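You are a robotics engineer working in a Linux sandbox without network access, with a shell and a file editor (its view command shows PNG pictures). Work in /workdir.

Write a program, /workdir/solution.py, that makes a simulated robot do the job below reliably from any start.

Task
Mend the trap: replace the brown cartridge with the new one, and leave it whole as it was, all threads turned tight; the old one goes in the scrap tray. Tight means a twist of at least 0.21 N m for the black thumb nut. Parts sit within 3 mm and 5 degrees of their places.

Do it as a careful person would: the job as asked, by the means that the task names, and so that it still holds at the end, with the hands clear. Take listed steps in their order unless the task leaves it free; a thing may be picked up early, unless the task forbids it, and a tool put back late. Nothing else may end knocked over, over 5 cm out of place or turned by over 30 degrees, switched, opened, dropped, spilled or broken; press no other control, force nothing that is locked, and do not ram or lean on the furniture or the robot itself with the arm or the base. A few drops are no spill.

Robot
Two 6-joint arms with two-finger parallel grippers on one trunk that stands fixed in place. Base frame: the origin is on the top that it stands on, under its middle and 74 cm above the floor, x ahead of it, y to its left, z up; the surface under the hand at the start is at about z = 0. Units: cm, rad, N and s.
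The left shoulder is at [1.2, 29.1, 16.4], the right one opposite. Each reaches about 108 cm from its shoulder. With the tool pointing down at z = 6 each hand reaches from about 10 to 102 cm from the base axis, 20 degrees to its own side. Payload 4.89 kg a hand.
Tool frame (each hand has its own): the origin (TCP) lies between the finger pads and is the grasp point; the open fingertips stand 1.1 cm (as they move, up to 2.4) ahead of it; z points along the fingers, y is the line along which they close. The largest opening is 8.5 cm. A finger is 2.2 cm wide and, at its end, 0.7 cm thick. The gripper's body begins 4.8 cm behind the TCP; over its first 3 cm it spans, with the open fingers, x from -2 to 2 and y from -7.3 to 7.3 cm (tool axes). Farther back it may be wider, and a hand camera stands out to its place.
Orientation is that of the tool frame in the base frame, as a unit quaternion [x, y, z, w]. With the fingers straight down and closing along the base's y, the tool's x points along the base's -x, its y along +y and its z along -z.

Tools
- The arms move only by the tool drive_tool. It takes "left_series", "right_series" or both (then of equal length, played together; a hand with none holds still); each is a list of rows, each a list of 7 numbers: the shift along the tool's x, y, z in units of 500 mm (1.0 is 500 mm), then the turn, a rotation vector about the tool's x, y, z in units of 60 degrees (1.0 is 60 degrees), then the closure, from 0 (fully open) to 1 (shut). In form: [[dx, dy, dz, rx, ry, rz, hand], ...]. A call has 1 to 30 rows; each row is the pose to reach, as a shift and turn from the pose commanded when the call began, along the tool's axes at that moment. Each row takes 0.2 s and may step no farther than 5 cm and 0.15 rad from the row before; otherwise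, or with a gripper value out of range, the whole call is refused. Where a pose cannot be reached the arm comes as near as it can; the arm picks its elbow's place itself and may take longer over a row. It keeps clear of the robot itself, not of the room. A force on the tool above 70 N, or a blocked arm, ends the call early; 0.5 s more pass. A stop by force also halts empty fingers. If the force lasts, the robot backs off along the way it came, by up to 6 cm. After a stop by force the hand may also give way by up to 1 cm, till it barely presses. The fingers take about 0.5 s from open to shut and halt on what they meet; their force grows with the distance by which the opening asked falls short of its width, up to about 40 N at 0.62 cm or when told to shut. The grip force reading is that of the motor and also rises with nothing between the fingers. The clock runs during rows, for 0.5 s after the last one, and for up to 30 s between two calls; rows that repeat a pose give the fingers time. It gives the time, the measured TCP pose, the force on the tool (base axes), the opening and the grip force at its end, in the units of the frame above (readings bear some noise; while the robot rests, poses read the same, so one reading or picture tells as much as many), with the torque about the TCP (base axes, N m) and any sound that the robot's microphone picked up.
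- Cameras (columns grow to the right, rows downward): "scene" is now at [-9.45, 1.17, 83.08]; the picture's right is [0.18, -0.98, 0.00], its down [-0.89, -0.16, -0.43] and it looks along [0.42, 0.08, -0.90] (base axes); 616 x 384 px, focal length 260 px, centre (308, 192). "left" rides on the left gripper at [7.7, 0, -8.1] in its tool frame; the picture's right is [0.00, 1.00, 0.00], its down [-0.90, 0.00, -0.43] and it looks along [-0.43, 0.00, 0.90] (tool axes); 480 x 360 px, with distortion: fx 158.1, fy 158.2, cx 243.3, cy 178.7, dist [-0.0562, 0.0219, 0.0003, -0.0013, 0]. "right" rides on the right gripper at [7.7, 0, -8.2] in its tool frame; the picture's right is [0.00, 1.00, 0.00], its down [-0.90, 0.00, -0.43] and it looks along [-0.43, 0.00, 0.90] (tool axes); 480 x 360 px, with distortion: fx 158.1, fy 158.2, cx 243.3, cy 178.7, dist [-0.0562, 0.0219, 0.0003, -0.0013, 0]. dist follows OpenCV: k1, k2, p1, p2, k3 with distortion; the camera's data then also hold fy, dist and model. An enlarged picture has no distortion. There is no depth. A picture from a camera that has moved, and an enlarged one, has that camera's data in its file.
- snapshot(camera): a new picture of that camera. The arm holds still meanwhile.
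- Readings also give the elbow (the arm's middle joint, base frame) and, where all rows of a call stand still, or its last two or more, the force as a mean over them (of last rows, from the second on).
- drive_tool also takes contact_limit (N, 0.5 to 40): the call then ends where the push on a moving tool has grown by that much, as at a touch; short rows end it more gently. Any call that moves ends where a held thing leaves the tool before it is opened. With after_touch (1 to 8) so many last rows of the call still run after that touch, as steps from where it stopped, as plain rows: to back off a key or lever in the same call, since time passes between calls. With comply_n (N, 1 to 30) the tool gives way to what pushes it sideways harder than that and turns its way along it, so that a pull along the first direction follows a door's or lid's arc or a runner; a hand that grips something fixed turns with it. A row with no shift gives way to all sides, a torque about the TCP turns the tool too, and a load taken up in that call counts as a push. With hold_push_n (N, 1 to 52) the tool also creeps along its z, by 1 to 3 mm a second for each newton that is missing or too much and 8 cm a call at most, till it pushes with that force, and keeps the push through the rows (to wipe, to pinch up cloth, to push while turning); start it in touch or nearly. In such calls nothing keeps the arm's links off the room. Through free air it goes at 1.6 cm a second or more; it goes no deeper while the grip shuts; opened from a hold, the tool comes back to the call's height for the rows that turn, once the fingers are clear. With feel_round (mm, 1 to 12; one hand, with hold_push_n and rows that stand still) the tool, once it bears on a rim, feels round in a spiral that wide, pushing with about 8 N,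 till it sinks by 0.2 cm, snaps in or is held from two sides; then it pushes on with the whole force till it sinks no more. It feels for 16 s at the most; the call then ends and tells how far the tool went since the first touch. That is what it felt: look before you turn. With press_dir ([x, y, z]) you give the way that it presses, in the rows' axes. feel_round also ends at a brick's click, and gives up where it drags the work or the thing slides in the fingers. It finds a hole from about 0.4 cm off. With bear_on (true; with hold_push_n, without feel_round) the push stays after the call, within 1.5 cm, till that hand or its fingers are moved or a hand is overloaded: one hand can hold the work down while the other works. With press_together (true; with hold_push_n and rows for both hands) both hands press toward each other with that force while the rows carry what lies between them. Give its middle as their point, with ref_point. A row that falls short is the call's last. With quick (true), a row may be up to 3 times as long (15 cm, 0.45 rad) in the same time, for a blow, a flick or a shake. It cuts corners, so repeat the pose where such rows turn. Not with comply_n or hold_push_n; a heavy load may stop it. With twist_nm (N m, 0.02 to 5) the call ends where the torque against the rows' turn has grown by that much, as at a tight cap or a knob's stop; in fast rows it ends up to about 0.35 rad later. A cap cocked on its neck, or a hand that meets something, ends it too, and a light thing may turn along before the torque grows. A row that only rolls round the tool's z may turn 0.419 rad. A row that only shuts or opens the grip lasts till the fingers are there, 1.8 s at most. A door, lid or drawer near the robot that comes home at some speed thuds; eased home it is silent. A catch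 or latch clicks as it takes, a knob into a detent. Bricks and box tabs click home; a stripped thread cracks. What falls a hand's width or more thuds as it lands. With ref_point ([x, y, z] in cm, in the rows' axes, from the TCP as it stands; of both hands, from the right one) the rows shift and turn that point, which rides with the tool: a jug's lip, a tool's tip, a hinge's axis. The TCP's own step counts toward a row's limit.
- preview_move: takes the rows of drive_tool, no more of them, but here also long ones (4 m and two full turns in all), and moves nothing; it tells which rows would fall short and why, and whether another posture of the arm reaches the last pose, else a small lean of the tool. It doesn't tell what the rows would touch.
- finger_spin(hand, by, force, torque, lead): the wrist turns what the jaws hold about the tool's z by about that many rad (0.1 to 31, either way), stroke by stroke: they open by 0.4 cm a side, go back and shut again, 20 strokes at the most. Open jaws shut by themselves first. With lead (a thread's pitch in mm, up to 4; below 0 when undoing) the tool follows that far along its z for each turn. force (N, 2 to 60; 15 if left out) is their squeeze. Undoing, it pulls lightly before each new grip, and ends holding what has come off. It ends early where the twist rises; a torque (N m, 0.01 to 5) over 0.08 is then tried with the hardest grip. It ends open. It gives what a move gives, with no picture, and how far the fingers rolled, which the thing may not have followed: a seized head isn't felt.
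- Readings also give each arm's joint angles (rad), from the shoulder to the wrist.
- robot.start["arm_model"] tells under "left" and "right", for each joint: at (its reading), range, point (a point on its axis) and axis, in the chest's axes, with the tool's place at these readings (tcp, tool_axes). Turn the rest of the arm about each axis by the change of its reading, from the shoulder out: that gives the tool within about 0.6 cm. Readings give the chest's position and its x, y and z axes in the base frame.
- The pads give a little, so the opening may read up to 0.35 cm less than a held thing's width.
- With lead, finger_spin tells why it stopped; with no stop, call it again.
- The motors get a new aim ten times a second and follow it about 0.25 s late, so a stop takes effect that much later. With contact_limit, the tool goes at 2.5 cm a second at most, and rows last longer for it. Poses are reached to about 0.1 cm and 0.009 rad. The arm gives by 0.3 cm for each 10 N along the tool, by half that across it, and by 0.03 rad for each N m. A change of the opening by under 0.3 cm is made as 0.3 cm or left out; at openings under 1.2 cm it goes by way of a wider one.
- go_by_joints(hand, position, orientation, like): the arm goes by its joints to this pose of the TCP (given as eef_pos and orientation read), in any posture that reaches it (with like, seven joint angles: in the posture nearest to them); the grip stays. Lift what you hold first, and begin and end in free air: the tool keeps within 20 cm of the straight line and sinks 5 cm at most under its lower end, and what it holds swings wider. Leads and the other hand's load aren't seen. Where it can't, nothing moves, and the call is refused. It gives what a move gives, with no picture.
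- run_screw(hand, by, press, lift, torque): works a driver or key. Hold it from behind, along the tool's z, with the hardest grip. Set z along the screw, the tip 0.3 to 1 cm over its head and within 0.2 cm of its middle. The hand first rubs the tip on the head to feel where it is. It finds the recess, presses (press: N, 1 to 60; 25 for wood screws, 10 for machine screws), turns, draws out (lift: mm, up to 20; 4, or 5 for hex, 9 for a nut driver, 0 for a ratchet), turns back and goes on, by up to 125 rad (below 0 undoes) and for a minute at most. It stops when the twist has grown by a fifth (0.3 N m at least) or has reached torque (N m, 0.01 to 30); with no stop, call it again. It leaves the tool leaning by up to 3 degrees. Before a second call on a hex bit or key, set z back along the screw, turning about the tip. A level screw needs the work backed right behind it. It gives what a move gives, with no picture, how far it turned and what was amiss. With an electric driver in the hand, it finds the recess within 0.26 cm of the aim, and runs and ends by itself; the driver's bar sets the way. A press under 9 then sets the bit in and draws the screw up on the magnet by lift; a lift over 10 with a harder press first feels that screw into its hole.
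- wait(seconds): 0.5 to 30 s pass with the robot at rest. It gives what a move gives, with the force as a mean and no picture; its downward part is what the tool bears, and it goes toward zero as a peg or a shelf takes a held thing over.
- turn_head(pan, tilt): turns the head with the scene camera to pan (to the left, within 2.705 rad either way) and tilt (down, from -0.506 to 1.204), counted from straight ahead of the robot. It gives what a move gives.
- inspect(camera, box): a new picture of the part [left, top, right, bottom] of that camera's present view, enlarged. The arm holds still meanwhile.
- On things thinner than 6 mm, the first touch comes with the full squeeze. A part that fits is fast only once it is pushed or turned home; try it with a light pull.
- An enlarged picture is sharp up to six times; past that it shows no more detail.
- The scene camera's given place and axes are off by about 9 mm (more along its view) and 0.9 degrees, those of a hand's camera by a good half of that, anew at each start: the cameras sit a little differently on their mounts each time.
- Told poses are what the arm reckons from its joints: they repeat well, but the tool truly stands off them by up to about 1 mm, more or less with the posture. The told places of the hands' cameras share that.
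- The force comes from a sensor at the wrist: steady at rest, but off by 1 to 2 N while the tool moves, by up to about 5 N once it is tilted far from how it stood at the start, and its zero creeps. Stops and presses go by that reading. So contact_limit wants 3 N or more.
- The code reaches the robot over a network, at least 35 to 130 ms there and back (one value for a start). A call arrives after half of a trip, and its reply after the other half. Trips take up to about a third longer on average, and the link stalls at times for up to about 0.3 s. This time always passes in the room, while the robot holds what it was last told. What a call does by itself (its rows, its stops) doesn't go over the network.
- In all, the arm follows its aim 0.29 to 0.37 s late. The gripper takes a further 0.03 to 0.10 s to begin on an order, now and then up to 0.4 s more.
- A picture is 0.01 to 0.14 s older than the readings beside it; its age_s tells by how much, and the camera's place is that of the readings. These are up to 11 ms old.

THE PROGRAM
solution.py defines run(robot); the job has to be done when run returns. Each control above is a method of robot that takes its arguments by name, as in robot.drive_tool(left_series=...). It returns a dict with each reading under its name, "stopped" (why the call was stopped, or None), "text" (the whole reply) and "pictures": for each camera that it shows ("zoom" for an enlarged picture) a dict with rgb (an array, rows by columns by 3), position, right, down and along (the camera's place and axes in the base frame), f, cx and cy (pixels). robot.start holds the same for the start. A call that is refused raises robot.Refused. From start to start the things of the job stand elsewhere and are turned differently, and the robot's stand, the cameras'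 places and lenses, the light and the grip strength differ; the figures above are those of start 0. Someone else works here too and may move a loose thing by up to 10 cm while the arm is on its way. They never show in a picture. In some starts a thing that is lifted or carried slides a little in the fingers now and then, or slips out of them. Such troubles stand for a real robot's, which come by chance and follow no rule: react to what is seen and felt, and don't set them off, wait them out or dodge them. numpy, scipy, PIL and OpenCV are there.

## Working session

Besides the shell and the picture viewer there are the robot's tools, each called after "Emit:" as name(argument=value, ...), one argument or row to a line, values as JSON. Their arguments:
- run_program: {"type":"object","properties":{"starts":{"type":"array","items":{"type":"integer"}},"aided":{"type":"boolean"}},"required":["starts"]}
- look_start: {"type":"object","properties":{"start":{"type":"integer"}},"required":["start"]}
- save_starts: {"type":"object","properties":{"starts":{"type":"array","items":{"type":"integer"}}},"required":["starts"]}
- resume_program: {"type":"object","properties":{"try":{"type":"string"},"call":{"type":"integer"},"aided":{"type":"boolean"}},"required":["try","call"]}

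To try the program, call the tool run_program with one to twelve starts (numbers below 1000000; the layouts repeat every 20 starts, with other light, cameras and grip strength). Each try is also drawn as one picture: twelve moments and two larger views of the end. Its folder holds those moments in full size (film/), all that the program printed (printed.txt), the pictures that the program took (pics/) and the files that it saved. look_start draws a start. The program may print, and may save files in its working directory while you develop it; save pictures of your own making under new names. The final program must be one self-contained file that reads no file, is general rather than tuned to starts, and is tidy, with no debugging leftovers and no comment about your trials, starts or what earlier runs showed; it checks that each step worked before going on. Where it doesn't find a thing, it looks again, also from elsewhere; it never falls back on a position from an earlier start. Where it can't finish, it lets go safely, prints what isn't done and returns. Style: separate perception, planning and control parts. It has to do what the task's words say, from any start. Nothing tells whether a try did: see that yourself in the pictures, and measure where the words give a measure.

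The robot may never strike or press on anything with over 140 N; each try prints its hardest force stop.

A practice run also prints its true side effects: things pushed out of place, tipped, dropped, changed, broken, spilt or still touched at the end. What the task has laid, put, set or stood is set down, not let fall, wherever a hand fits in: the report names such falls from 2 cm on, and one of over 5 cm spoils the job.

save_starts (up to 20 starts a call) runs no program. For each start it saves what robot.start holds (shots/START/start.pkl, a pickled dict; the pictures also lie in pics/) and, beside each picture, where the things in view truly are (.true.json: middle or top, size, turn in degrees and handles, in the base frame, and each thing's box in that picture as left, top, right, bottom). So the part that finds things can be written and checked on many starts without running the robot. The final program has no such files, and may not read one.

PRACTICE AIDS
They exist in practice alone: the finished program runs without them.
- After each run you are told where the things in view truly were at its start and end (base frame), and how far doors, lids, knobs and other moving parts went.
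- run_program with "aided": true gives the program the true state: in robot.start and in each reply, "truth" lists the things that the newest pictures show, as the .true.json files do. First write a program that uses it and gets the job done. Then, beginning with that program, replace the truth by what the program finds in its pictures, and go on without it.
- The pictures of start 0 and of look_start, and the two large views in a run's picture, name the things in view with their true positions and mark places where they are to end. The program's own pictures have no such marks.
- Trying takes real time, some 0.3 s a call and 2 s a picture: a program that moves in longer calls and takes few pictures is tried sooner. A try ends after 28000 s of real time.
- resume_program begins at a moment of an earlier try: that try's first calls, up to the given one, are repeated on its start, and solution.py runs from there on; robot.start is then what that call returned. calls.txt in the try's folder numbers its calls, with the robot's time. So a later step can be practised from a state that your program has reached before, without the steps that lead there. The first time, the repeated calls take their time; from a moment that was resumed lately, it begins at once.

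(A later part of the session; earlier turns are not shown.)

```bash
cd /workdir && wc -l src/* && cat dev/build.sh && cat src/a_model.py
```

```text
  235 src/a_model.py
  255 src/b_see.py
  192 src/c_parts.py
  203 src/d_plan.py
  213 src/e_ctl.py
  654 src/f_job.py
 1752 total
#!/bin/bash
# build.sh [spy|final] [extra files]
cd /workdir; m=$1; shift
cat src/a_model.py src/b_see.py src/c_parts.py src/d_plan.py src/e_ctl.py src/f_job.py > solution.py
if [ "$m" != final ]; then cat dev/spy.py "$@" >> solution.py; fi
python3 -m py_compile solution.py && wc -l solution.py
"""Mend the trap: swap the brown cartridge for the new one and screw the trap tight again.

The program has five parts: the shapes of the things, perception, planning, control and the job.
Lengths are in cm, angles in rad, forces in N and twists in N m.
"""
from dataclasses import dataclass
from itertools import islice

import cv2
import numpy as np
from scipy import ndimage
from scipy.optimize import least_squares
from scipy.spatial.transform import Rotation

# ======================================================================================
# Shapes
# ======================================================================================

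UP = np.array([0.0, 0.0, 1.0])


def spin(yaw):
    """The rotation matrix of a turn about the vertical."""
    c, s = np.cos(yaw), np.sin(yaw)
    return np.array([[c, -s, 0.0], [s, c, 0.0], [0.0, 0.0, 1.0]])


def turn_about(axis, angle):
    return Rotation.from_rotvec(angle * np.eye(3)[axis]).as_matrix()


def at(point, z):
    """The point moved up or down to the height z."""
    return np.array([point[0], point[1], z], float)


def apart(a, b):
    """The level distance between two points."""
    return float(np.hypot(a[0] - b[0], a[1] - b[1]))


def wrap(angle, period=2 * np.pi):
    return (angle + period / 2) % period - period / 2


@dataclass
class Solid:
    """A box, or a cylinder about its own z, with its place in the base frame."""
    half: np.ndarray
    round: bool
    centre: np.ndarray
    axes: np.ndarray

    @property
    def upright(self):
        return self.axes[2, 2] > 0.9

    @property
    def lying(self):
        return abs(self.axes[2, 2]) < 0.1

    @property
    def top(self):
        return self.centre[2] + self.extent(UP)

    @property
    def foot(self):
        return self.centre[2] - self.extent(UP)

    @property
    def length_axis(self):
        """The direction of a lying cylinder's axis or of a box's length; a standing cylinder has none."""
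        if not self.round:
            return self.axes[:, 0]
        return self.axes[:, 2] if self.lying else None

    def extent(self, direction):
        """How far it reaches from its centre in a direction."""
        x, y, z = np.abs(direction @ self.axes) * self.half
        return (np.hypot(x, y) if self.round else x + y) + z

    def spans(self, points):
        """Which points lie over or under this level box."""
        return (np.abs((points - self.centre) @ self.axes)[..., :2] < self.half[:2]).all(axis=-1)

    def runs_into(self, other):
        """Whether the other solid reaches well into this one."""
        steps = np.linspace(-0.6, 0.6, 7)
        inner = self.to_base(np.stack(np.meshgrid(steps, steps, steps), axis=-1) * self.half)
        x, y, z = np.abs((inner - other.centre) @ other.axes / other.half).T
        return bool(np.any(np.maximum(np.hypot(x, y) if other.round else np.maximum(x, y), z) < 1))

    def moved(self, shift=(0, 0, 0), yaw=0.0):
        return Solid(self.half, self.round, self.centre + shift, spin(yaw) @ self.axes)

    def piece(self, radius, low, high):
        """The cylinder about the same axis between two heights above this one's foot end."""
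        middle = self.to_base(((low + high) / 2 - self.half[2]) * UP)
        return Solid(np.array([radius, radius, (high - low) / 2]), True, middle, self.axes)

    def to_base(self, points):
        return points @ self.axes.T + self.centre

    def corners(self):
        """Points whose convex hull is the solid."""
        if self.round:
            a = np.linspace(0, 2 * np.pi, 24, endpoint=False)
            flat = np.c_[np.cos(a), np.sin(a)]
        else:
            flat = np.array([[1, 1], [1, -1], [-1, -1], [-1, 1]])
        ends = [np.c_[flat, np.full(len(flat), z)] for z in (-1, 1)]
        return self.to_base(np.vstack(ends) * self.half)

    def edges(self, eye, spacing=0.25):
        """Points on the edges seen from the eye, the edges' directions there (both in the
        solid's own axes), and which of the points lie on its outline."""
        eye = (eye - self.centre) @ self.axes
        runs = self._round_edges(eye, spacing) if self.round else self._box_edges(eye, spacing)
        return (np.vstack([p for p, _, _ in runs]),
                np.vstack([np.broadcast_to(d, p.shape) for p, d, _ in runs]),
                np.concatenate([np.broadcast_to(o, len(p)) for p, _, o in runs]))

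    def _round_edges(self, eye, spacing):
        radius, height = self.half[0], self.half[2]
        a = np.linspace(0, 2 * np.pi, int(2 * np.pi * radius / spacing), endpoint=False)
        out, along = np.c_[np.cos(a), np.sin(a), 0 * a], np.c_[-np.sin(a), np.cos(a), 0 * a]
        side_seen = out @ eye > radius
        runs = []
        for end in (-1, 1):
            end_seen = end * eye[2] > height
            seen = side_seen | end_seen
            runs.append((radius * out[seen] + end * height * UP, along[seen],
                         (side_seen != end_seen)[seen]))
        distance = np.hypot(eye[0], eye[1])
        if distance > radius:
            steps = np.arange(spacing - height, height - spacing / 2, spacing)
            for side in (-1, 1):
                a = np.arctan2(eye[1], eye[0]) + side * np.arccos(radius / distance)
                runs.append((radius * spin(a)[:, 0] + np.outer(steps, UP), UP, True))
        return runs

    def _box_edges(self, eye, spacing):
        runs, unit = [], np.eye(3)
        for k in range(3):
            i, j = (k + 1) % 3, (k + 2) % 3
            count = max(1, int(2 * self.half[k] / spacing) - 1)
            steps = np.linspace(-self.half[k], self.half[k], count + 2)[1:-1]
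            for si, sj in ((1, 1), (1, -1), (-1, 1), (-1, -1)):
                first, second = si * eye[i] > self.half[i], sj * eye[j] > self.half[j]
                if first or second:
                    middle = si * self.half[i] * unit[i] + sj * self.half[j] * unit[j]
                    runs.append((middle + np.outer(steps, unit[k]), unit[k], first != second))
        return runs


def box(half_x, half_y, foot, top, place=(0, 0), yaw=0.0):
    return Solid(np.array([half_x, half_y, (top - foot) / 2]), False,
                 at(place, (foot + top) / 2), spin(yaw))


def drum(radius, foot, top, place=(0, 0)):
    return Solid(np.array([radius, radius, (top - foot) / 2]), True,
                 at(place, (foot + top) / 2), np.eye(3))


@dataclass(frozen=True)
class Kind:
    """A kind of loose part: its size, where it sits on the trap and how it is gripped."""
    name: str
    half: tuple      # half sizes, standing upright
    round: bool
    seat: float      # height of its foot on the trap
    hang: float      # how far its foot hangs under the grasp point
    opening: float   # the jaws' opening before the grip

    @property
    def height(self):
        return 2 * self.half[2]

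    @property
    def width(self):
        return 2 * self.half[1]

    def standing(self, place, foot=0.0, yaw=0.0):
        return Solid(np.array(self.half), self.round, at(place, foot + self.half[2]), spin(yaw))

    def rest_poses(self):
        """The ways in which it can come to rest at the origin, upright first."""
        half, quarter = np.array(self.half), np.pi / 2
        turns = ([(0, 0.0), (0, np.pi), (1, quarter), (1, -quarter)] if self.round else [(0, 0.0), (0, quarter)])
        return [Solid(half, self.round, np.abs(axes[2]) @ half * UP, axes)
                for axes in (turn_about(*turn) for turn in turns)]


NUT = Kind("thumb nut", (1.45, 1.45, 0.9), True, 11.5, 2.55, 4.4)
BAR = Kind("clamp bar", (5.8, 1.2, 0.6), False, 10.3, 2.55, 4.4)
HOOD = Kind("hood", (2.9, 2.9, 3.5), True, 3.3, 6.0, 7.6)
OLD = Kind("brown cartridge", (2.0, 2.0, 2.75), True, 3.3, 5.0, 6.0)
NEW = Kind("new cartridge", (2.0, 2.0, 2.75), True, 3.3, 5.0, 6.0)

STUD_OFFSET, STUD_TOP = 4.4, 12.8
THREAD_PITCH, THREAD_START = 0.125, 12.2    # a nut's foot is this high where the thread begins
TRAP_TOP = NUT.seat + NUT.height
NUT_HEAD, NUT_COLLAR = (1.45, 0.55, 1.8), (0.9, 0.0, 0.55)    # radius, from and to which height
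BORE, BAR_HOLE = 0.9, 0.5                   # radii of the holes in a cartridge's foot and in the bar
HOOD_BAND = (2.9, 1.15)                     # radius and height of the blue band
RIBS = 24                                   # round a cartridge
TRAY_HALF, TRAY_FLOOR, TRAY_RIM = (8.5, 6.5), 0.4, 4.0


@dataclass
class Trap:
    """The trap's middle on the bench, and the direction of the line through its studs."""
    place: np.ndarray
    yaw: float

    def stud(self, side):
        return self.place + side * STUD_OFFSET * spin(self.yaw)[:, 0]

    def base(self):
        """Plate, ports and body."""
        return [box(8.6, 5.05, 0.0, 0.3, self.place, self.yaw),
                box(8.9, 1.7, 0.3, 3.9, self.place, self.yaw),
                box(5.62, 4.46, 0.3, 3.9, self.place, self.yaw)]

    def posts(self):
        """The studs, and the spigot that takes the cartridge."""
        return [drum(0.4, 3.9, STUD_TOP, self.stud(side)) for side in (-1, 1)] + [drum(0.7, 3.9, 5.0, self.place)]

    def whole(self):
        """The solids of the whole trap from the bottom up; the fourth encloses the hood."""
        return self.base() + [drum(3.3, 3.9, BAR.seat, self.place).moved(yaw=self.yaw),
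                              BAR.standing(self.place, BAR.seat, self.yaw),
                              NUT.standing(self.stud(-1), NUT.seat, self.yaw),
                              NUT.standing(self.stud(1), NUT.seat, self.yaw)]
```

```bash
cd /workdir && cat src/d_plan.py
```

```text
# ======================================================================================
# Planning
# ======================================================================================

TIP = 2.4            # the fingertips stand at most this far ahead of the grasp point
SHOULDER, WRIST_RADIUS = np.array([1.2, -29.1, 16.4]), 5.5
YAWS = np.radians(np.arange(-105, 196, 15))
LEANS = np.radians([-35.0, 55.0])    # a quarter turn apart; the first brings the camera down


def tool_axes(yaw, lean=0.0):
    """The tool's axes: fingers down, leant about the line along which they close, then turned."""
    return spin(yaw) @ turn_about(1, np.pi + lean)


def hand_blocks(opening):
    """The hand as boxes in the tool frame, each as its (low, high) along x, y and z."""
    blocks = [((-2.0, 2.0), (-7.3, 7.3), (-12.0, -4.8)),
              ((-4.5, 4.5), (-4.5, 4.5), (-18.0, -7.8)),
              ((2.0, 10.0), (-2.5, 2.5), (-12.0, -6.0)),
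              ((-6.0, 6.0), (-6.0, 6.0), (-24.0, -18.0))]
    for side in (-1, 1):
        for half, thickness, z in ((1.1, 0.8, (0.5, TIP)), (1.3, 1.6, (-1.3, 0.5)), (2.0, 3.0, (-4.8, -1.3))):
            blocks.append(((-half, half), sorted((side * opening / 2, side * (opening / 2 + thickness))), z))
    return np.array(blocks)


def finger_solids(position, axes, opening):
    """The fingers and their knuckles, which hide part of the hand camera's view."""
    blocks = hand_blocks(opening)
    return [Solid(np.ptp(block, axis=1) / 2, False, position + axes @ block.mean(axis=1), axes)
            for block in (blocks[0], *blocks[4:])]


def wrist_joints(position, axes):
    """The middles of the right wrist's three housings, which reach out toward the shoulder."""
    outer = position - 24.2 * axes[:, 2]
    across = spin(heading(outer - SHOULDER))[:, 1]
    inward = np.cross(across, axes[:, 2])
    inner = outer + 10.0 * inward / np.linalg.norm(inward)
    return outer, inner, inner - 12.7 * across


def skin(blocks):
    """Points about 1 cm apart through the blocks."""
    grids = [np.meshgrid(*(np.linspace(low, high, int(np.ceil(high - low)) + 1) for low, high in block))
             for block in blocks]
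    return np.vstack([np.stack(grid, axis=-1).reshape(-1, 3) for grid in grids])


class Room:
    """How high things stand over the bench, on a grid, and how much space that leaves the hand."""
    CELL, LEVEL, TALLEST = 0.5, 1.0, 27.0

    def __init__(self, corner, heights):
        self.corner, self.heights = corner, heights
        self._gaps = {}

    @classmethod
    def from_bare(cls, points, bare):
        """What is not bare bench counts as the higher the farther it reaches from bare bench."""
        stride = round(cls.CELL / (points[1, 0, 0] - points[0, 0, 0]))
        depth = ndimage.distance_transform_edt(~bare[::stride, ::stride]) * cls.CELL
        return cls(points[0, 0, :2], np.where(depth > 0, np.minimum(3 + 1.5 * depth, cls.TALLEST), 0))

    def including(self, solids, tray=None):
        heights = self.heights.copy()
        for solid in solids:
            heights = np.maximum(heights, self._footprint(solid, -1) * solid.top)
        if tray is not None:
            heights = np.maximum(heights, self._footprint(tray, 2) * TRAY_RIM)
        return Room(self.corner, heights)

    def _footprint(self, solid, line):
        cells = (solid.corners()[:, :2] - self.corner) / self.CELL
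        hull = cv2.convexHull(np.int32(np.round(cells[:, ::-1])))
        return cv2.drawContours(np.zeros(self.heights.shape, np.uint8), [hull], 0, 1, line)

    def gap(self, points, level):
        """The level distance from the points to whatever stands higher than the level."""
        if level not in self._gaps:
            taken = np.pad(self.heights > level, 1, constant_values=level < self.TALLEST)
            free = ndimage.distance_transform_edt(~taken) - ndimage.distance_transform_edt(taken)
            self._gaps[level] = free[1:-1, 1:-1] * self.CELL if taken.any() else self.heights * 0 + 99
        cells = np.clip(np.round((points[..., :2] - self.corner) / self.CELL).astype(int),
                        0, np.array(self.heights.shape) - 1)
        return self._gaps[level][cells[..., 0], cells[..., 1]]

    def clearance(self, positions, yaw, opening, lean=0.0):
        """The least level gap round the hand at these positions, all of one height."""
        positions = np.atleast_2d(positions)
        points = skin(hand_blocks(opening)) @ tool_axes(yaw, lean).T
        levels = np.maximum(np.floor((points[:, 2] + positions[0, 2] - 0.3) / self.LEVEL), 0) * self.LEVEL
        columns, lowest = np.round(points[:, :2]), np.argsort(levels)
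        lowest = lowest[np.unique(columns[lowest], axis=0, return_index=True)[1]]
        points, levels = points[lowest], levels[lowest]
        return np.min([self.gap(positions[:, None] + points[levels == level], level).min(axis=1)
                       for level in np.unique(levels)], axis=0)

    def lets_lean(self, position, yaw, lean):
        """Whether the wrist, which comes down as the hand leans, stays clear."""
        return all(joint[2] > WRIST_RADIUS + 4 and self.gap(joint, np.floor(joint[2] - WRIST_RADIUS)) > WRIST_RADIUS
                   for joint in wrist_joints(position, tool_axes(yaw, lean)))


def aligned_yaws(direction, period=np.pi):
    """The hand's yaws at which its x lies along a level direction."""
    options = direction + period * np.arange(-4, 5)
    return options[(options > YAWS[0] - 0.3) & (options < YAWS[-1] + 0.1)]


def heading(vector):
    return float(np.arctan2(vector[1], vector[0]))


def ranked_yaws(room, position, opening, options, now, former=None):
    """The yaws by merit: room for the hand first, then a short turn from the present one.
    The yaw of a former grip comes first if there is room for it, so that the part is not turned."""
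    def merit(yaw):
        gap = min(room.clearance(position, yaw, opening)[0], 3.0)
        same = former is not None and abs(yaw - former) < 0.13 and gap > 0.5
        return gap - 0.15 * abs(yaw - now) + 4 * same
    return sorted(map(float, options), key=merit, reverse=True)


def stroke_start(now, low, high, former):
    """The yaw within a range at which to grip: a whole number of half turns from the former grip
    if there is such a yaw, and otherwise the nearest to the present one."""
    options = [] if former is None else former + np.pi * np.arange(-3, 4)
    return float(min([yaw for yaw in options if low - 0.05 < yaw < high + 0.05],
                     key=lambda yaw: abs(yaw - now), default=np.clip(now, low, high)))


def resting_places(bench, supports, place, reach):
    """Points round a place on which a part may rest: on bare bench, or on top of a support."""
    points = level_grid(reach, 0.3)
    points = points[np.linalg.norm(points, axis=1) <= reach] + at(place, 0)
    free = np.ones(len(points), bool) if bench is None else bench.gap(points, 0.0) > -1.5
    for support in supports:
        over = support.spans(points)
        points[over, 2], free = support.top, free | over
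    return points[free]


def grasp_point(kind, solid):
    """Where to take a part from above."""
    hang = kind.hang if solid.upright else TIP + max(0.15, solid.centre[2] - solid.foot - 1.2)
    return at(solid.centre, solid.foot + hang)


def tipping_grip(solid, yaw):
    """How to give a cylinder a quarter turn toward upright: where and at which lean to grip it,
    at which lean to set it down again, and its pose about the grasp point then, at yaw 0."""
    first, second = LEANS[::-1] if solid.axes[:, 2] @ spin(yaw)[:, 0] > 0.5 else LEANS
    turn = turn_about(1, second - first) @ spin(-yaw)
    # The fingertips point into the corner between the face that is down and the one that will be.
    tips = sum((0.15 + 1.1 * spread - solid.extent(up)) * up
               for up, spread in ((UP, abs(np.sin(first))), (turn.T @ UP, np.cos(first))))
    along = tool_axes(yaw, first)[:, 2]
    offset = tips - (TIP + max(tips @ along - 1.2, 0)) * along
    return solid.centre + offset, first, second, Solid(solid.half, True, -turn @ offset, turn @ solid.axes)


def finger_room(kind, spot, yaw):
    """The piece of bench that a part and the open fingers take up when it is set down."""
    return box(kind.half[0] + 0.5, kind.opening / 2 + 2.0, 0.0, 1.0, spot, yaw)


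def slanted_poses(held, lean, spot, yaw):
    """The leant (position, yaw, lean) of the hand at a spot: to set down a part that is gripped
    aslant, or to grip aslant one that is yet to be tipped."""
    if lean:
        return [(spot, yaw, lean)]
    if held.round and not held.upright:
        grip, first, _, _ = tipping_grip(held.moved(spot, yaw), yaw)
        return [(grip, yaw, first)]
    return []


def parking_spots(room, booked, kind, held, lean, near):
    """Poses (position, yaw) for setting a part down on bare bench that is not booked, the best first.
    held is the part's pose about the grasp point of a hand at this lean and at yaw 0."""
    floor, origin = room.including(booked), -held.foot * UP
    spots = level_grid(26.0, 1.0) + at(near, origin[2])
    spots = spots[floor.gap(spots, 0.0) > kind.half[1] + 1.0]
    cost = np.linalg.norm(spots - near, axis=1) / 12
    yaws = YAWS[1:-1] if slanted_poses(held, lean, origin, 0.0) else YAWS[1::3]
    ranked = []
    for yaw in yaws if len(spots) else ():
        margins = [floor.gap(spots[:, None] + held.moved(yaw=yaw).corners(), 0.0).min(axis=1) - 0.5]
        margins += [room.clearance(spots - origin + position, yaw, kind.opening, slant)
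                    for position, _, slant in [(origin, yaw, 0.0), *slanted_poses(held, lean, origin, yaw)]]
        margin = np.min(margins, axis=0)
        ranked += [(price, spot, float(yaw)) for price, spot, room_left
                   in zip(cost - np.minimum(margin, 2.5), spots, margin) if room_left > 0.7]
    chosen = []
    for _, spot, yaw in sorted(ranked, key=lambda entry: entry[0]):
        if (all(apart(spot, other) > 2.5 or abs(yaw - other_yaw) > 0.7 for other, other_yaw in chosen)
                and all(room.lets_lean(*pose) for pose in slanted_poses(held, lean, spot, yaw))):
            chosen.append((spot, yaw))
            yield spot, yaw
```

```bash
cd /workdir && cat src/f_job.py
```

```text
# ======================================================================================
# The job
# ======================================================================================

LEFT_REST, RIGHT_ASIDE = np.array([50.0, 36.0, 44.0]), np.array([46.0, -30.0, 38.0])
WORKPLACE, WORK_REACH = np.array([28.0, 0.0, 0.0]), 42.0     # the bench in front of the robot
HIGH, LOOKOUT, OVERVIEW = 34.0, 26.0, 21.0                   # heights of the grasp point
LIKELY, PLAIN = 0.40, 0.65      # the merit at which a sighting counts, and at which it is beyond doubt
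TIGHT = 0.21                                                 # the twist that a nut has to bear
ATTEMPTS = 6


@dataclass(eq=False)
class Part:
    """A part and where it is: on the trap, lying about, in the hand, or lost if none of these."""
    kind: Kind
    side: int = 0               # which stud a nut belongs on
    foot: float = None          # the height of its foot while it is on the trap
    solid: Solid = None         # its pose while it lies about
    held: Solid = None          # its pose about the grasp point, at yaw 0, while it is in the hand
    lean: float = 0.0           # the hand's lean at which it has that pose
    place: np.ndarray = None    # where it was last known to be
    yaw: float = None           # the hand's yaw when it last held the part
    threaded: bool = False

    @property
    def fitted(self):
        return self.foot is not None

    @property
    def parked(self):
        return self.solid is not None and self.solid.upright and self.solid.foot < 0.1

    def forget(self, place):
        self.foot = self.solid = self.held = self.yaw = None
        self.place, self.lean, self.threaded = place, 0.0, False


class Job:
    def __init__(self, robot):
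        self.robot = robot
        self.hand, self.left = Hand(robot, "right"), Hand(robot, "left")
        self.eyes = Eyes(robot, self.hand)
        self.nuts = [Part(NUT, side, NUT.seat) for side in (-1, 1)]
        self.bar, self.hood, self.old = (Part(kind, 0, kind.seat) for kind in (BAR, HOOD, OLD))
        self.new = Part(NEW)
        self.parts = [*self.nuts, self.bar, self.hood, self.old, self.new]
        self.trap = self.tray = self.bench = None
        self.easy_yaw = 0.0     # the yaw in the middle of the wrist's range over the trap

    def steps(self):
        first, second = self.nuts
        return [("find the trap", self.survey),
                ("take off the first nut", lambda: self.lay_aside(first)),
                ("take off the second nut", lambda: self.lay_aside(second)),
                ("take off the clamp bar", lambda: self.lay_aside(self.bar)),
                ("take off the hood", lambda: self.lay_aside(self.hood)),
                ("put the brown cartridge in the scrap tray", self.scrap),
                ("fit the new cartridge", lambda: self.fit(self.new)),
                ("fit the hood", lambda: self.fit(self.hood)),
                ("fit the clamp bar", lambda: self.fit(self.bar)),
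                ("put on the second nut", lambda: self.start_nut(second)),
                ("put on the first nut", lambda: self.start_nut(first)),
                ("turn both nuts tight", self.fasten),
                ("check the trap and the scrap tray", self.check)]

    # ---- What stands where ------------------------------------------------------------

    @property
    def carried(self):
        return next((part for part in self.parts if part.held is not None), None)

    def seat(self, part):
        return self.trap.stud(part.side)

    def solids(self, without=None):
        parts = [part.kind.standing(self.seat(part), part.foot, self.trap.yaw) if part.fitted else part.solid
                 for part in self.parts if part is not without]
        return self.trap.base() + self.trap.posts() + [solid for solid in parts if solid is not None]

    def room(self, without=None):
        return self.bench.including(self.solids(without), self.tray)

    def supports(self):
        """The level tops, besides the bench, on which a fallen part may have come to rest."""
        floor = [box(*TRAY_HALF, 0.0, TRAY_FLOOR, self.tray.centre, heading(self.tray.axes[:, 0]))] if self.tray else []
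        return floor + self.trap.base()

    def survey(self):
        hand = self.hand
        self.left.move(at(self.left.aim, max(self.left.aim[2], HIGH)), 0.0)
        self.left.move(LEFT_REST, 0.0)
        hand.move(at(hand.aim, max(hand.aim[2], HIGH)), 0.0)
        for pan, tilt in ((0.0, 1.15), (0.5, 1.0), (-0.5, 1.0)):
            if apart(hand.aim, RIGHT_ASIDE) > 10:
                hand.move(RIGHT_ASIDE, 0.0)
            self.eyes.turn_head(pan, tilt)
            centre = spin(pan) @ WORKPLACE
            scene = self.eyes.from_head(centre, 0.66 * WORK_REACH)
            rough = [calibrate([scene], trap, np.full(6, 1e-5), [0.8, 0.8, 0.1])[1:]
                     for trap in spot_traps(scene, centre, WORK_REACH)]
            rough = [trap for trap, share in sorted(rough, key=lambda entry: -entry[1]) if share > 0.8]
            if any(self.measure_trap(trap) for trap in rough[:2]):
                break
        else:
            raise Setback("the trap is not in sight")
        for part in self.parts:
            part.place = self.seat(part)
        self.eyes.scene_mount = calibrate([scene], self.trap, SCENE_MOUNT_ERROR, [1e-4] * 3)[0]
        self.tray = find_tray(scene, centre, WORK_REACH) or self.tray
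        self.sight(self.new, scene, self.trap.place, WORK_REACH)
        if not self.search(self.new):
            raise Setback("the new cartridge is not to be found")
        known = self.solids() + ([self.tray] if self.tray else [])
        self.bench = Room.from_bare(*bare_bench(scene, centre, WORK_REACH, known))

    def measure_trap(self, rough):
        """Look at the trap from all round, and fit its pose and the hand camera's mount."""
        hand, eyes = self.hand, self.eyes
        hand.jaws(FULL_OPENING)
        hand.move(at(hand.aim, max(hand.aim[2], HIGH)), hand.yaw)
        hand.move(at(rough.place, HIGH), rough.yaw - np.pi / 2)
        hand.move(at(rough.place, 26.0))
        eyes.hand_mount = np.zeros(6)
        views = [eyes.from_hand(at(rough.place, 7.0), 13.0)]
        _, trap, share = calibrate(views, rough, np.full(6, 1e-5), [1.5, 1.5, 0.05])
        if share < 0.6:
            return False
        for quarter, along, across in ((-2, 0, 0), (-1, -4, -3), (-1, 4, -3), (0, 0, 0), (1, 0, 0)):
            hand.move(None, trap.yaw + quarter * np.pi / 2)
            hand.move(at(trap.place + spin(trap.yaw) @ (along, across, 0), 19.0))
            views.append(eyes.from_hand(at(trap.place, 9.0), 8.5))
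        mount, trap, share = calibrate(views, trap, HAND_MOUNT_ERROR, [0.7, 0.7, 0.03])
        if share < 0.75:
            return False
        eyes.hand_mount, self.trap, self.easy_yaw = mount, trap, np.mean(hand.roll_range())
        return True

    def sighting(self, part, view, place, reach):
        """The best (merit, pose) of a part within reach of a place in a view."""
        places = resting_places(self.bench, self.supports(), place, reach)
        poses = part.kind.rest_poses()[:None if self.bench else 1]      # at first all things stand
        return find_part(view, part.kind, places, poses, self.solids(part))

    def sight(self, part, view, place, reach):
        """Note where a part is if a view shows it within reach of a place. Returns whether it does."""
        merit, solid = self.sighting(part, view, place, 1.5)
        if merit < PLAIN and reach > 1.5:
            merit, solid = fittest([(merit, solid), self.sighting(part, view, place, reach)])
        if merit > LIKELY:
            part.solid, part.place = solid, solid.centre
        return merit > LIKELY

    def refresh(self, view):
        """Note in passing whether any part that lies about has been moved."""
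        for part in self.parts:
            known = part.solid
            if known is not None and view.takes_in(known, self.solids(part)):
                if self.sight(part, view, known.centre, 12.0) and apart(part.place, known.centre) < 0.8:
                    part.solid = known

    def views_round(self, place):
        """Views of a place from two sides, of the whole bench, and then of the bench bit by bit."""
        corners = [self.trap.place + (x, y, 0) for x in (8, -10) for y in (-14, 14)]
        for number, spot in enumerate([place, place] + corners + corners):
            yaw = self.easy_yaw + np.pi / 2 * (-1) ** (number + (number > 5))
            if number == 2:
                self.travel(RIGHT_ASIDE, 0.0, RIGHT_ASIDE[2])
                yield self.eyes.from_head(WORKPLACE, 0.66 * WORK_REACH), WORKPLACE, WORK_REACH
            for stand in (spot, (spot + self.trap.place) / 2):
                if self.can_go(at(stand, LOOKOUT), yaw):
                    self.travel(stand, yaw, LOOKOUT)
                    yield self.eyes.from_hand(at(spot, 2.0), 17.0), spot, 19.0
                    break

    def search(self, part):
        return any(self.sight(part, *look) for look in self.views_round(part.place))

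    def feel_for(self, part):
        """Feel whether a part is at its place on the trap, seated or not."""
        kind = part.kind
        self.travel(self.seat(part), self.trap_yaw(), TRAP_TOP + kind.height + TIP + 1.0)
        foot = self.height_at(self.seat(part), kind.seat + kind.height) - kind.height
        part.foot = foot if foot > kind.seat - 0.3 else None
        return part.fitted

    def locate(self, part):
        """Find a part whose place is not known, by sight or by touch, whichever is likelier first."""
        if part.fitted or part.solid is not None:
            return
        ways = [self.search, self.feel_for]
        if apart(part.place, self.seat(part)) < 1.5:
            ways.reverse()
        if not any(way(part) for way in ways):
            raise Setback(f"the {part.kind.name} is not to be found")

    # ---- Moving about -----------------------------------------------------------------

    def rise(self, z):
        if self.hand.aim[2] < z - 0.05:
            self.hand.move(at(self.hand.aim, z), step=2.5)

    def travel(self, position, yaw, z=None):
        """Go to above a position, high enough for the hand and its load to pass over the trap.
        A wide turn is made at the end of the way that is farther from the trap."""
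        hand = self.hand
        z = z or TRAP_TOP + 2.0 + (-self.carried.held.foot if self.carried else TIP)
        self.rise(z)
        if hand.lean:
            hand.move(lean=0.0)
        there = at(position, hand.aim[2])
        if abs(yaw - hand.yaw) > 0.8:
            early = float(np.clip(yaw, *hand.roll_range()))
            if (self.carried and apart(there, self.trap.place) < apart(hand.aim, self.trap.place)
                    and hand.reaches([(hand.aim, early, 0.0), (there, yaw, 0.0)])):
                hand.move(None, early)
            else:
                hand.move(there, hand.yaw + np.clip(yaw - hand.yaw, -0.8, 0.8))
                hand.move(None, yaw)
        if apart(hand.aim, there) + abs(yaw - hand.yaw) > 1e-3:
            hand.move(there, yaw)
        if hand.aim[2] > z + 0.05:
            hand.move(at(position, z))

    def can_go(self, position, yaw, margin=0.5, slanted=()):
        """Whether the arm gets over a position and down to it, with a margin to all sides, and on
        to some leant poses and up from them."""
        hand = self.hand
        top = max(hand.aim[2], OVERVIEW, position[2])
        stops = [at(position, z) for z in np.linspace(top, position[2], 5)]
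        stops += [at(position, z) + margin * spin(angle)[:, 0]
                  for z in ((top + position[2]) / 2, position[2]) for angle in np.radians([0, 90, 180, 270])]
        poses = [(at(hand.aim, top), hand.yaw, 0.0)] + [(stop, yaw, 0.0) for stop in stops]
        for point, _, lean in slanted:
            poses += [(point, yaw, lean / 2)] + [(at(point, z), yaw, lean) for z in np.linspace(point[2], top, 4)]
        return hand.reaches(poses)

    def choose_yaw(self, part, position, options):
        ranked = ranked_yaws(self.room(part), position, part.kind.opening, options, self.hand.yaw, part.yaw)
        return next((yaw for yaw in ranked[:12] if self.can_go(position, yaw)), None)

    def trap_yaw(self):
        """The yaw at which the fingers close across the line of the studs."""
        return float(min(aligned_yaws(self.trap.yaw), key=lambda yaw: abs(yaw - self.easy_yaw)))

    def height_at(self, place, expected):
        """Feel with the shut fingertips how high the top is at a place."""
        hand = self.hand
        self.rise(expected + TIP + 3.0)
        hand.jaws(0)
        hand.move(at(place, hand.aim[2]))
        hand.lower(expected + TIP - 0.6, limit=5)
        height = hand.position[2] - TIP
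        self.rise(hand.aim[2] + 1.5)
        return height

    # ---- Picking up and setting down --------------------------------------------------

    def take(self, part):
        self.locate(part)
        if not part.fitted:
            self.fetch(part)
        elif part.kind is NUT:
            self.unscrew(part)
        else:
            self.lift_off(part)

    def pick(self, part, solid):
        """Come down on a part from just above it, and grip it."""
        hand, position = self.hand, grasp_point(part.kind, solid)
        hand.move(at(position, hand.aim[2]))
        hand.settle()
        part.forget(position)
        if hand.lower(position[2], limit=5, slow=0):
            hand.move(hand.aim + 0.2 * UP)
        if hand.aim[2] > position[2] + 0.8 or not hand.grip(2 * solid.extent(hand.aim_axes[:, 1])):
            raise Setback(f"the fingers did not get hold of the {part.kind.name}")
        part.held = part.kind.standing((0, 0), -part.kind.hang) if solid.upright else solid.moved(-position, -hand.yaw)

    def lift_off(self, part):
        hand, kind = self.hand, part.kind
        self.travel(self.trap.place, self.trap_yaw())
        hand.jaws(FULL_OPENING)
        self.pick(part, kind.standing(self.trap.place, part.foot, self.trap.yaw))
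        if hand.glide(hand.aim + 3.0 * UP, step=0.5, contact_limit=20):
            raise Setback(f"the {kind.name} sticks")

    def fetch(self, part):
        """Take a part that lies about, looking again on the way in case it has been moved."""
        hand, kind = self.hand, part.kind
        hand.jaws(kind.opening)
        for _ in range(5):
            place, axis = part.solid.centre, part.solid.length_axis
            yaw = self.choose_yaw(part, grasp_point(kind, part.solid), YAWS if axis is None else aligned_yaws(heading(axis)))
            if yaw is None:
                break
            self.travel(place, yaw, OVERVIEW)
            view = self.eyes.from_hand(place, 14.0)
            self.refresh(view)
            if not self.sight(part, view, place, 12.0):
                break
            if apart(part.place, place) > 1.0:
                continue
< truncated lines 306-318 >
...lid)
        part.forget(part.place)
        raise Setback(f"the hand cannot get at the {kind.name}")

    def release(self, position, yaw):
        """Lower the carried part until it rests, and let go of it."""
        hand, part = self.hand, self.carried
        self.travel(position, yaw, OVERVIEW if part.lean else None)
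        if part.lean:
            hand.move(lean=part.lean)
        hand.lower(position[2] - 1.2)
        if hand.position[2] > position[2] + 1.5:
            raise Setback(f"something lies where the {part.kind.name} should go")
        hand.jaws(part.kind.opening)
        solid, yaw = part.held.moved(at(hand.aim, position[2]), hand.yaw), None if part.lean else hand.yaw
        part.forget(solid.centre)
        part.solid, part.yaw = solid, yaw

    def grip_aslant(self, part):
        """Take the cylinder between the open fingers so that a quarter turn of the hand tips it."""
        hand = self.hand
        grip, first, second, held = tipping_grip(part.solid, hand.yaw)
        part.forget(part.place)
        hand.move(at(hand.aim, max(hand.aim[2], grip[2]) + 1.0))
        hand.move(at(grip, hand.aim[2]), lean=first)
        if hand.lower(grip[2], limit=5) or not hand.grip(part.kind.width):
            raise Setback(f"the fingers did not get hold of the {part.kind.name}")
        part.held, part.lean = held, second
        self.travel(grip, hand.yaw, OVERVIEW)

    def knock_flat(self, part):
        """Push the bar between the open fingers, which stands on its narrow side, over on its face."""
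        hand = self.hand
        hand.jaws(6.5)
        hand.move(at(hand.aim, TIP + 1.6), step=0.5)
        hand.glide(hand.aim + 4.0 * hand.aim_axes[:, 1], step=0.3, contact_limit=8)
        part.solid = BAR.standing(part.place + 1.8 * hand.aim_axes[:, 1], 0.0, hand.yaw)
        part.place = part.solid.centre

    def set_down(self, position, yaw):
        """Leave the carried part on the bench; if it is not upright, a quarter turn nearer to that."""
        part = self.carried
        tipped = bool(part.lean)
        self.release(position, yaw)
        if not part.solid.upright and part.kind is BAR:
            self.knock_flat(part)
        elif not part.solid.upright and not tipped:
            self.grip_aslant(part)
            self.release(*self.parking_spot(part))
        self.withdraw(OVERVIEW if self.hand.lean else part.solid.top + TIP + 2)

    def free_spot(self, part, room, booked):
        """The best pose in reach for setting a part down, if there is any."""
        held = part.held or part.kind.standing((0, 0), -part.kind.hang)
        spots = islice(parking_spots(room, booked, part.kind, held, part.lean, self.trap.place), 120)
        return next((spot for spot in spots if self.can_go(*spot, 1.5, slanted_poses(held, part.lean, *spot))), None)

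    def parking_spot(self, part):
        """Where to set a part down, if possible leaving room for those that are yet to come off."""
        room = self.room(part).including([self.tray] if self.tray else [])
        booked = [drum(4.5, 0.0, 1.0, self.new.place)] if self.new.solid is not None else []
        for other in (self.hood, self.bar):
            spot = other is not part and other.fitted and self.old.fitted and self.free_spot(other, room, booked)
            booked += [finger_room(other.kind, *spot)] if spot else []
        spot = self.free_spot(part, room, booked) or self.free_spot(part, room, [])
        if spot is None:
            raise Setback(f"there is no room for the {part.kind.name}")
        return spot

    def lay_aside(self, part):
        """Bring a part from wherever it is to stand on a free spot of the bench."""
        self.locate(part)
        if part.fitted:
            self.travel(self.seat(part), self.trap_yaw(), OVERVIEW)
            self.refresh(self.eyes.from_hand(self.trap.place, 22.0))
            spot = self.parking_spot(part)
            self.take(part)
            self.set_down(*spot)
        elif not part.parked:
            self.take_upright(part)
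            self.set_down(*self.parking_spot(part))

    def take_upright(self, part):
        """Get a part into the hand the right way up."""
        self.locate(part)
        if part.fitted:
            self.lay_aside(part)
        for _ in range(6):
            self.fetch(part)
            if part.held.upright:
                return
            self.set_down(*self.parking_spot(part))
        raise Setback(f"the {part.kind.name} does not stand up")

    def tray_spot(self):
        for x, y in ((0, 0), (0, -1), (1, -1), (-1, -1), (1, 0), (-1, 0), (0, 1), (1, 1), (-1, 1)):
            position = at(self.tray.to_base(np.array([4.0 * x, 2.0 * y, 0])), TRAY_FLOOR - self.old.held.foot)
            yaw = self.choose_yaw(self.old, position, aligned_yaws(heading(self.tray.axes[:, 0]), np.pi / 2))
            if yaw is not None:
                return position, yaw
        raise Setback("the scrap tray is out of reach")

    def sight_tray(self, view, place, reach):
        tray = find_tray(view, place, reach + TRAY_HALF[0])
        self.tray = tray or self.tray
        return tray is not None

    def scrap(self):
        if not self.tray and not any(self.sight_tray(*look) for look in self.views_round(self.trap.place)):
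            raise Setback("the scrap tray is not to be found")
        self.take(self.old)
        for _ in range(3):
            position, yaw = self.tray_spot()
            self.travel(position, yaw)
            place = self.tray.centre
            self.sight_tray(self.eyes.from_hand(place, 18.0), place, 14.0)
            if apart(self.tray.centre, place) < 1.0:
                break
        self.release(position, yaw)
        self.withdraw(self.old.solid.top + TIP + 2)

    # ---- Fitting parts ----------------------------------------------------------------

    def captive(self):
        """Whether the held part is stopped to both sides, as in its seat."""
        sideways = 0.35 * self.hand.aim_axes[:, 1]
        return self.hand.pull(sideways) + self.hand.pull(-sideways) > 5.0

    def insert(self, part, yaw, foot):
        """Take a part and lower it into its seat, feeling for the seat if it stops short."""
        hand, kind, place = self.hand, part.kind, self.seat(part)
        self.take_upright(part)
        self.travel(place, yaw)
        hand.settle()
        if not hand.lower(foot + kind.hang - 0.4, limit=5, slow=3.5):
            raise Setback(f"the {kind.name} met nothing")
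        if hand.position[2] > foot + kind.hang + 0.15:
            hand.feel_in()
            hand.glide(hand.aim + 0.25 * UP)
            if apart(hand.position, place) > 0.7 or not self.captive():
                raise Setback(f"the {kind.name} did not go into its seat")

    def fit(self, part):
        kind = part.kind
        self.insert(part, self.trap_yaw(), kind.seat)
        self.hand.jaws(kind.opening)
        part.foot, part.place, part.held = kind.seat, self.trap.place, None
        top = kind.seat + kind.height
        if abs(self.height_at(self.trap.place, top) - top) > 0.3:
            part.forget(self.trap.place)
            raise Setback(f"the {kind.name} does not sit right")

    # ---- The nuts ---------------------------------------------------------------------

    def grip_nut(self, nut, by):
        """Grip a nut on its stud, with the wrist set so that it can turn it by so much. Where that
        allows, the fingers go where they last were on it, so that the grip itself does not twist it."""
        hand, position = self.hand, at(self.seat(nut), nut.foot + NUT.hang)
        there = apart(hand.aim, position) < 0.5 and hand.aim[2] < position[2] + 1.0
        low, high = hand.roll_range()
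        if there and hand.held_width and low - 0.1 < hand.yaw + by < high + 0.1:
            return
        hand.jaws(NUT.opening)
        if not there:
            self.travel(position, np.clip(hand.yaw, self.easy_yaw - 2.2, self.easy_yaw + 2.2))
            low, high = hand.roll_range()
        yaw = stroke_start(hand.yaw, low - min(by, 0), high - max(by, 0), nut.yaw)
        if abs(yaw - hand.yaw) > 0.005:
            hand.move(None, yaw)
        blocked = not there and hand.lower(position[2], limit=5, slow=0)
        if not blocked and np.abs(hand.position - position).max() > 0.1:
            hand.resync(hand.yaw)
            hand.move(position)
        if blocked or not hand.grip(NUT.width + 0.05):
            nut.forget(position)
            raise Setback("the fingers did not get hold of the nut")

    def turn_nut(self, nut, by, **guards):
        """Turn a nut (anticlockwise, which undoes it, if above 0). Returns why it stopped, if it did."""
        self.grip_nut(nut, by)
        start = self.hand.yaw
        stopped = self.hand.roll(start + by, THREAD_PITCH, **guards)
        risen = (self.hand.yaw - start) * THREAD_PITCH / (2 * np.pi)
        nut.foot, nut.yaw = float(np.clip(nut.foot + risen, NUT.seat, THREAD_START)), self.hand.yaw
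        return stopped

    def on_thread(self):
        return self.hand.pull(0.3 * UP) > 4.0

    def unscrew(self, nut):
        hand = self.hand
        for _ in range(12):
            self.turn_nut(nut, 2 * STROKE)
            if nut.foot > THREAD_START - 1.5 * THREAD_PITCH and not self.on_thread():
                if not hand.glide(hand.aim + 1.5 * UP, step=0.25, contact_limit=8):
                    nut.forget(hand.aim)
                    nut.held = NUT.standing((0, 0), -NUT.hang)
                    return
        raise Setback("the nut does not come off")

    def start_nut(self, nut):
        """Set a nut on its stud and turn it until it has caught the thread."""
        hand = self.hand
        if nut.threaded:
            return
        self.insert(nut, self.easy_yaw + 2.0, THREAD_START)
        hand.glide(hand.aim - 0.12 * UP)
        hand.roll(hand.roll_range()[0], THREAD_PITCH, twist_nm=0.2)
        nut.held = None
        for _ in range(3):
            nut.foot = THREAD_START - 0.05
            self.grip_nut(nut, -2 * STROKE)
            hand.glide(hand.aim - 0.1 * UP)
            if self.turn_nut(nut, -2 * STROKE, twist_nm=0.2):
                raise Setback("the nut sits askew on its thread")
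            nut.threaded = self.on_thread()
            if nut.threaded:
                return
        raise Setback("the nut does not catch the thread")

    def run_down(self, nut):
        """Spin a nut down to a little above the bar."""
        while nut.foot > NUT.seat + 2.5 * THREAD_PITCH:
            if self.turn_nut(nut, -2 * STROKE, twist_nm=0.16):
                self.turn_nut(nut, SHORT_STROKE, step=0.1)
                return

    def snug(self, nut):
        """Turn a nut slowly until it begins to bear."""
        if not any(self.turn_nut(nut, -SHORT_STROKE, step=0.085, twist_nm=0.12) for _ in range(20)):
            nut.threaded = False
            raise Setback("the nut does not come to bear")

    def level(self):
        """Bring both nuts to just above the level bar. The bar rocks on the hood, so each nut's
        seat is felt while the other nut stands a like way above its own."""
        first, second = self.nuts
        for nut in self.nuts:
            self.run_down(nut)
        for nut, back in ((second, SHORT_STROKE), (first, SHORT_STROKE), (second, 1.0)):
            self.snug(nut)
            self.turn_nut(nut, back, step=0.1)
        self.turn_nut(first, 1.0 - SHORT_STROKE, step=0.1, twist_nm=0.12)

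    def fasten(self):
        """Turn the nuts tight by turns, a little at a time, so that they share the load."""
        for nut in self.nuts:
            self.start_nut(nut)
        self.level()
        for nut in self.nuts:
            self.hand.jaws(NUT.opening)
            if abs(self.height_at(self.seat(nut), TRAP_TOP) - TRAP_TOP) > 0.3:
                nut.forget(self.seat(nut))
                raise Setback("a nut is not down on the bar")
        for by in [0.3] + [0.17] * 12:
            if all([self.turn_nut(nut, -by, step=0.035, twist_nm=1.8 * TIGHT) for nut in self.nuts]):
                break
        else:
            raise Setback("the nuts do not get tight")
        for nut in self.nuts[::-1]:     # a stop comes at a peak of the twist, so nip them up a little more
            self.turn_nut(nut, -0.25, step=0.05)

    # ---- Ending -----------------------------------------------------------------------

    def check(self):
        """Look whether the trap is whole and the brown cartridge still lies in the tray."""
        old = self.old
        self.withdraw()
        self.travel(self.trap.place, self.trap_yaw() - np.pi / 2, OVERVIEW)
        if trap_support(self.eyes.from_hand(at(self.trap.place, 9.0), 8.5), self.trap, (4, 5, 6), 4) < 0.7:
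            raise Setback("the trap does not look whole")
        for look in self.views_round(old.place):
            self.sight_tray(*look)
            if self.sight(old, *look):
                break
        else:
            raise Setback("the brown cartridge is not to be seen")
        if not self.tray.spans(old.place):
            self.scrap()

    def withdraw(self, z=OVERVIEW):
        """Let go of whatever the fingers rest on, go up and stand the hand upright."""
        hand = self.hand
        if hand.closure == 1 and hand.width > 0.5:
            hand.jaws(hand.width + 1.5)
        self.rise(z)
        if hand.lean:
            hand.move(lean=0.0)

    def recover(self):
        """After a setback, get the hand empty and clear."""
        hand, part = self.hand, self.carried
        hand.rest()
        hand.resync(hand.yaw)
        if part and not hand.held_width:
            part.forget(hand.position)
        elif part:
            self.rise(OVERVIEW)
            self.set_down(*self.parking_spot(part))
        self.withdraw()

    def attempt(self, step):
        """Do a step, trying again after setbacks. Returns the last setback if it never works."""
        trouble = None
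        for _ in range(ATTEMPTS):
            try:
                if trouble:
                    self.recover()
                step()
                return None
            except (Setback, self.robot.Refused) as setback:
                trouble = setback
        return trouble

    def put_down_here(self):
        """As a last resort, leave the carried part on whatever is under it."""
        part = self.carried
        if part:
            part.forget(self.hand.aim)
            self.hand.lower(TIP + 0.2)

    def let_go(self):
        """Put down what is still in the hand, and get the hand clear."""
        if self.carried and self.attempt(self.recover):
            self.attempt(self.put_down_here)
        self.attempt(lambda: self.withdraw(HIGH))


def run(robot):
    job = Job(robot)
    steps = job.steps()
    for number, (_, step) in enumerate(steps):
        trouble = job.attempt(step)
        if trouble:
            print(f"Stopped: {trouble}. Not done: {'; '.join(name for name, _ in steps[number:])}.")
            break
    job.let_go()
```

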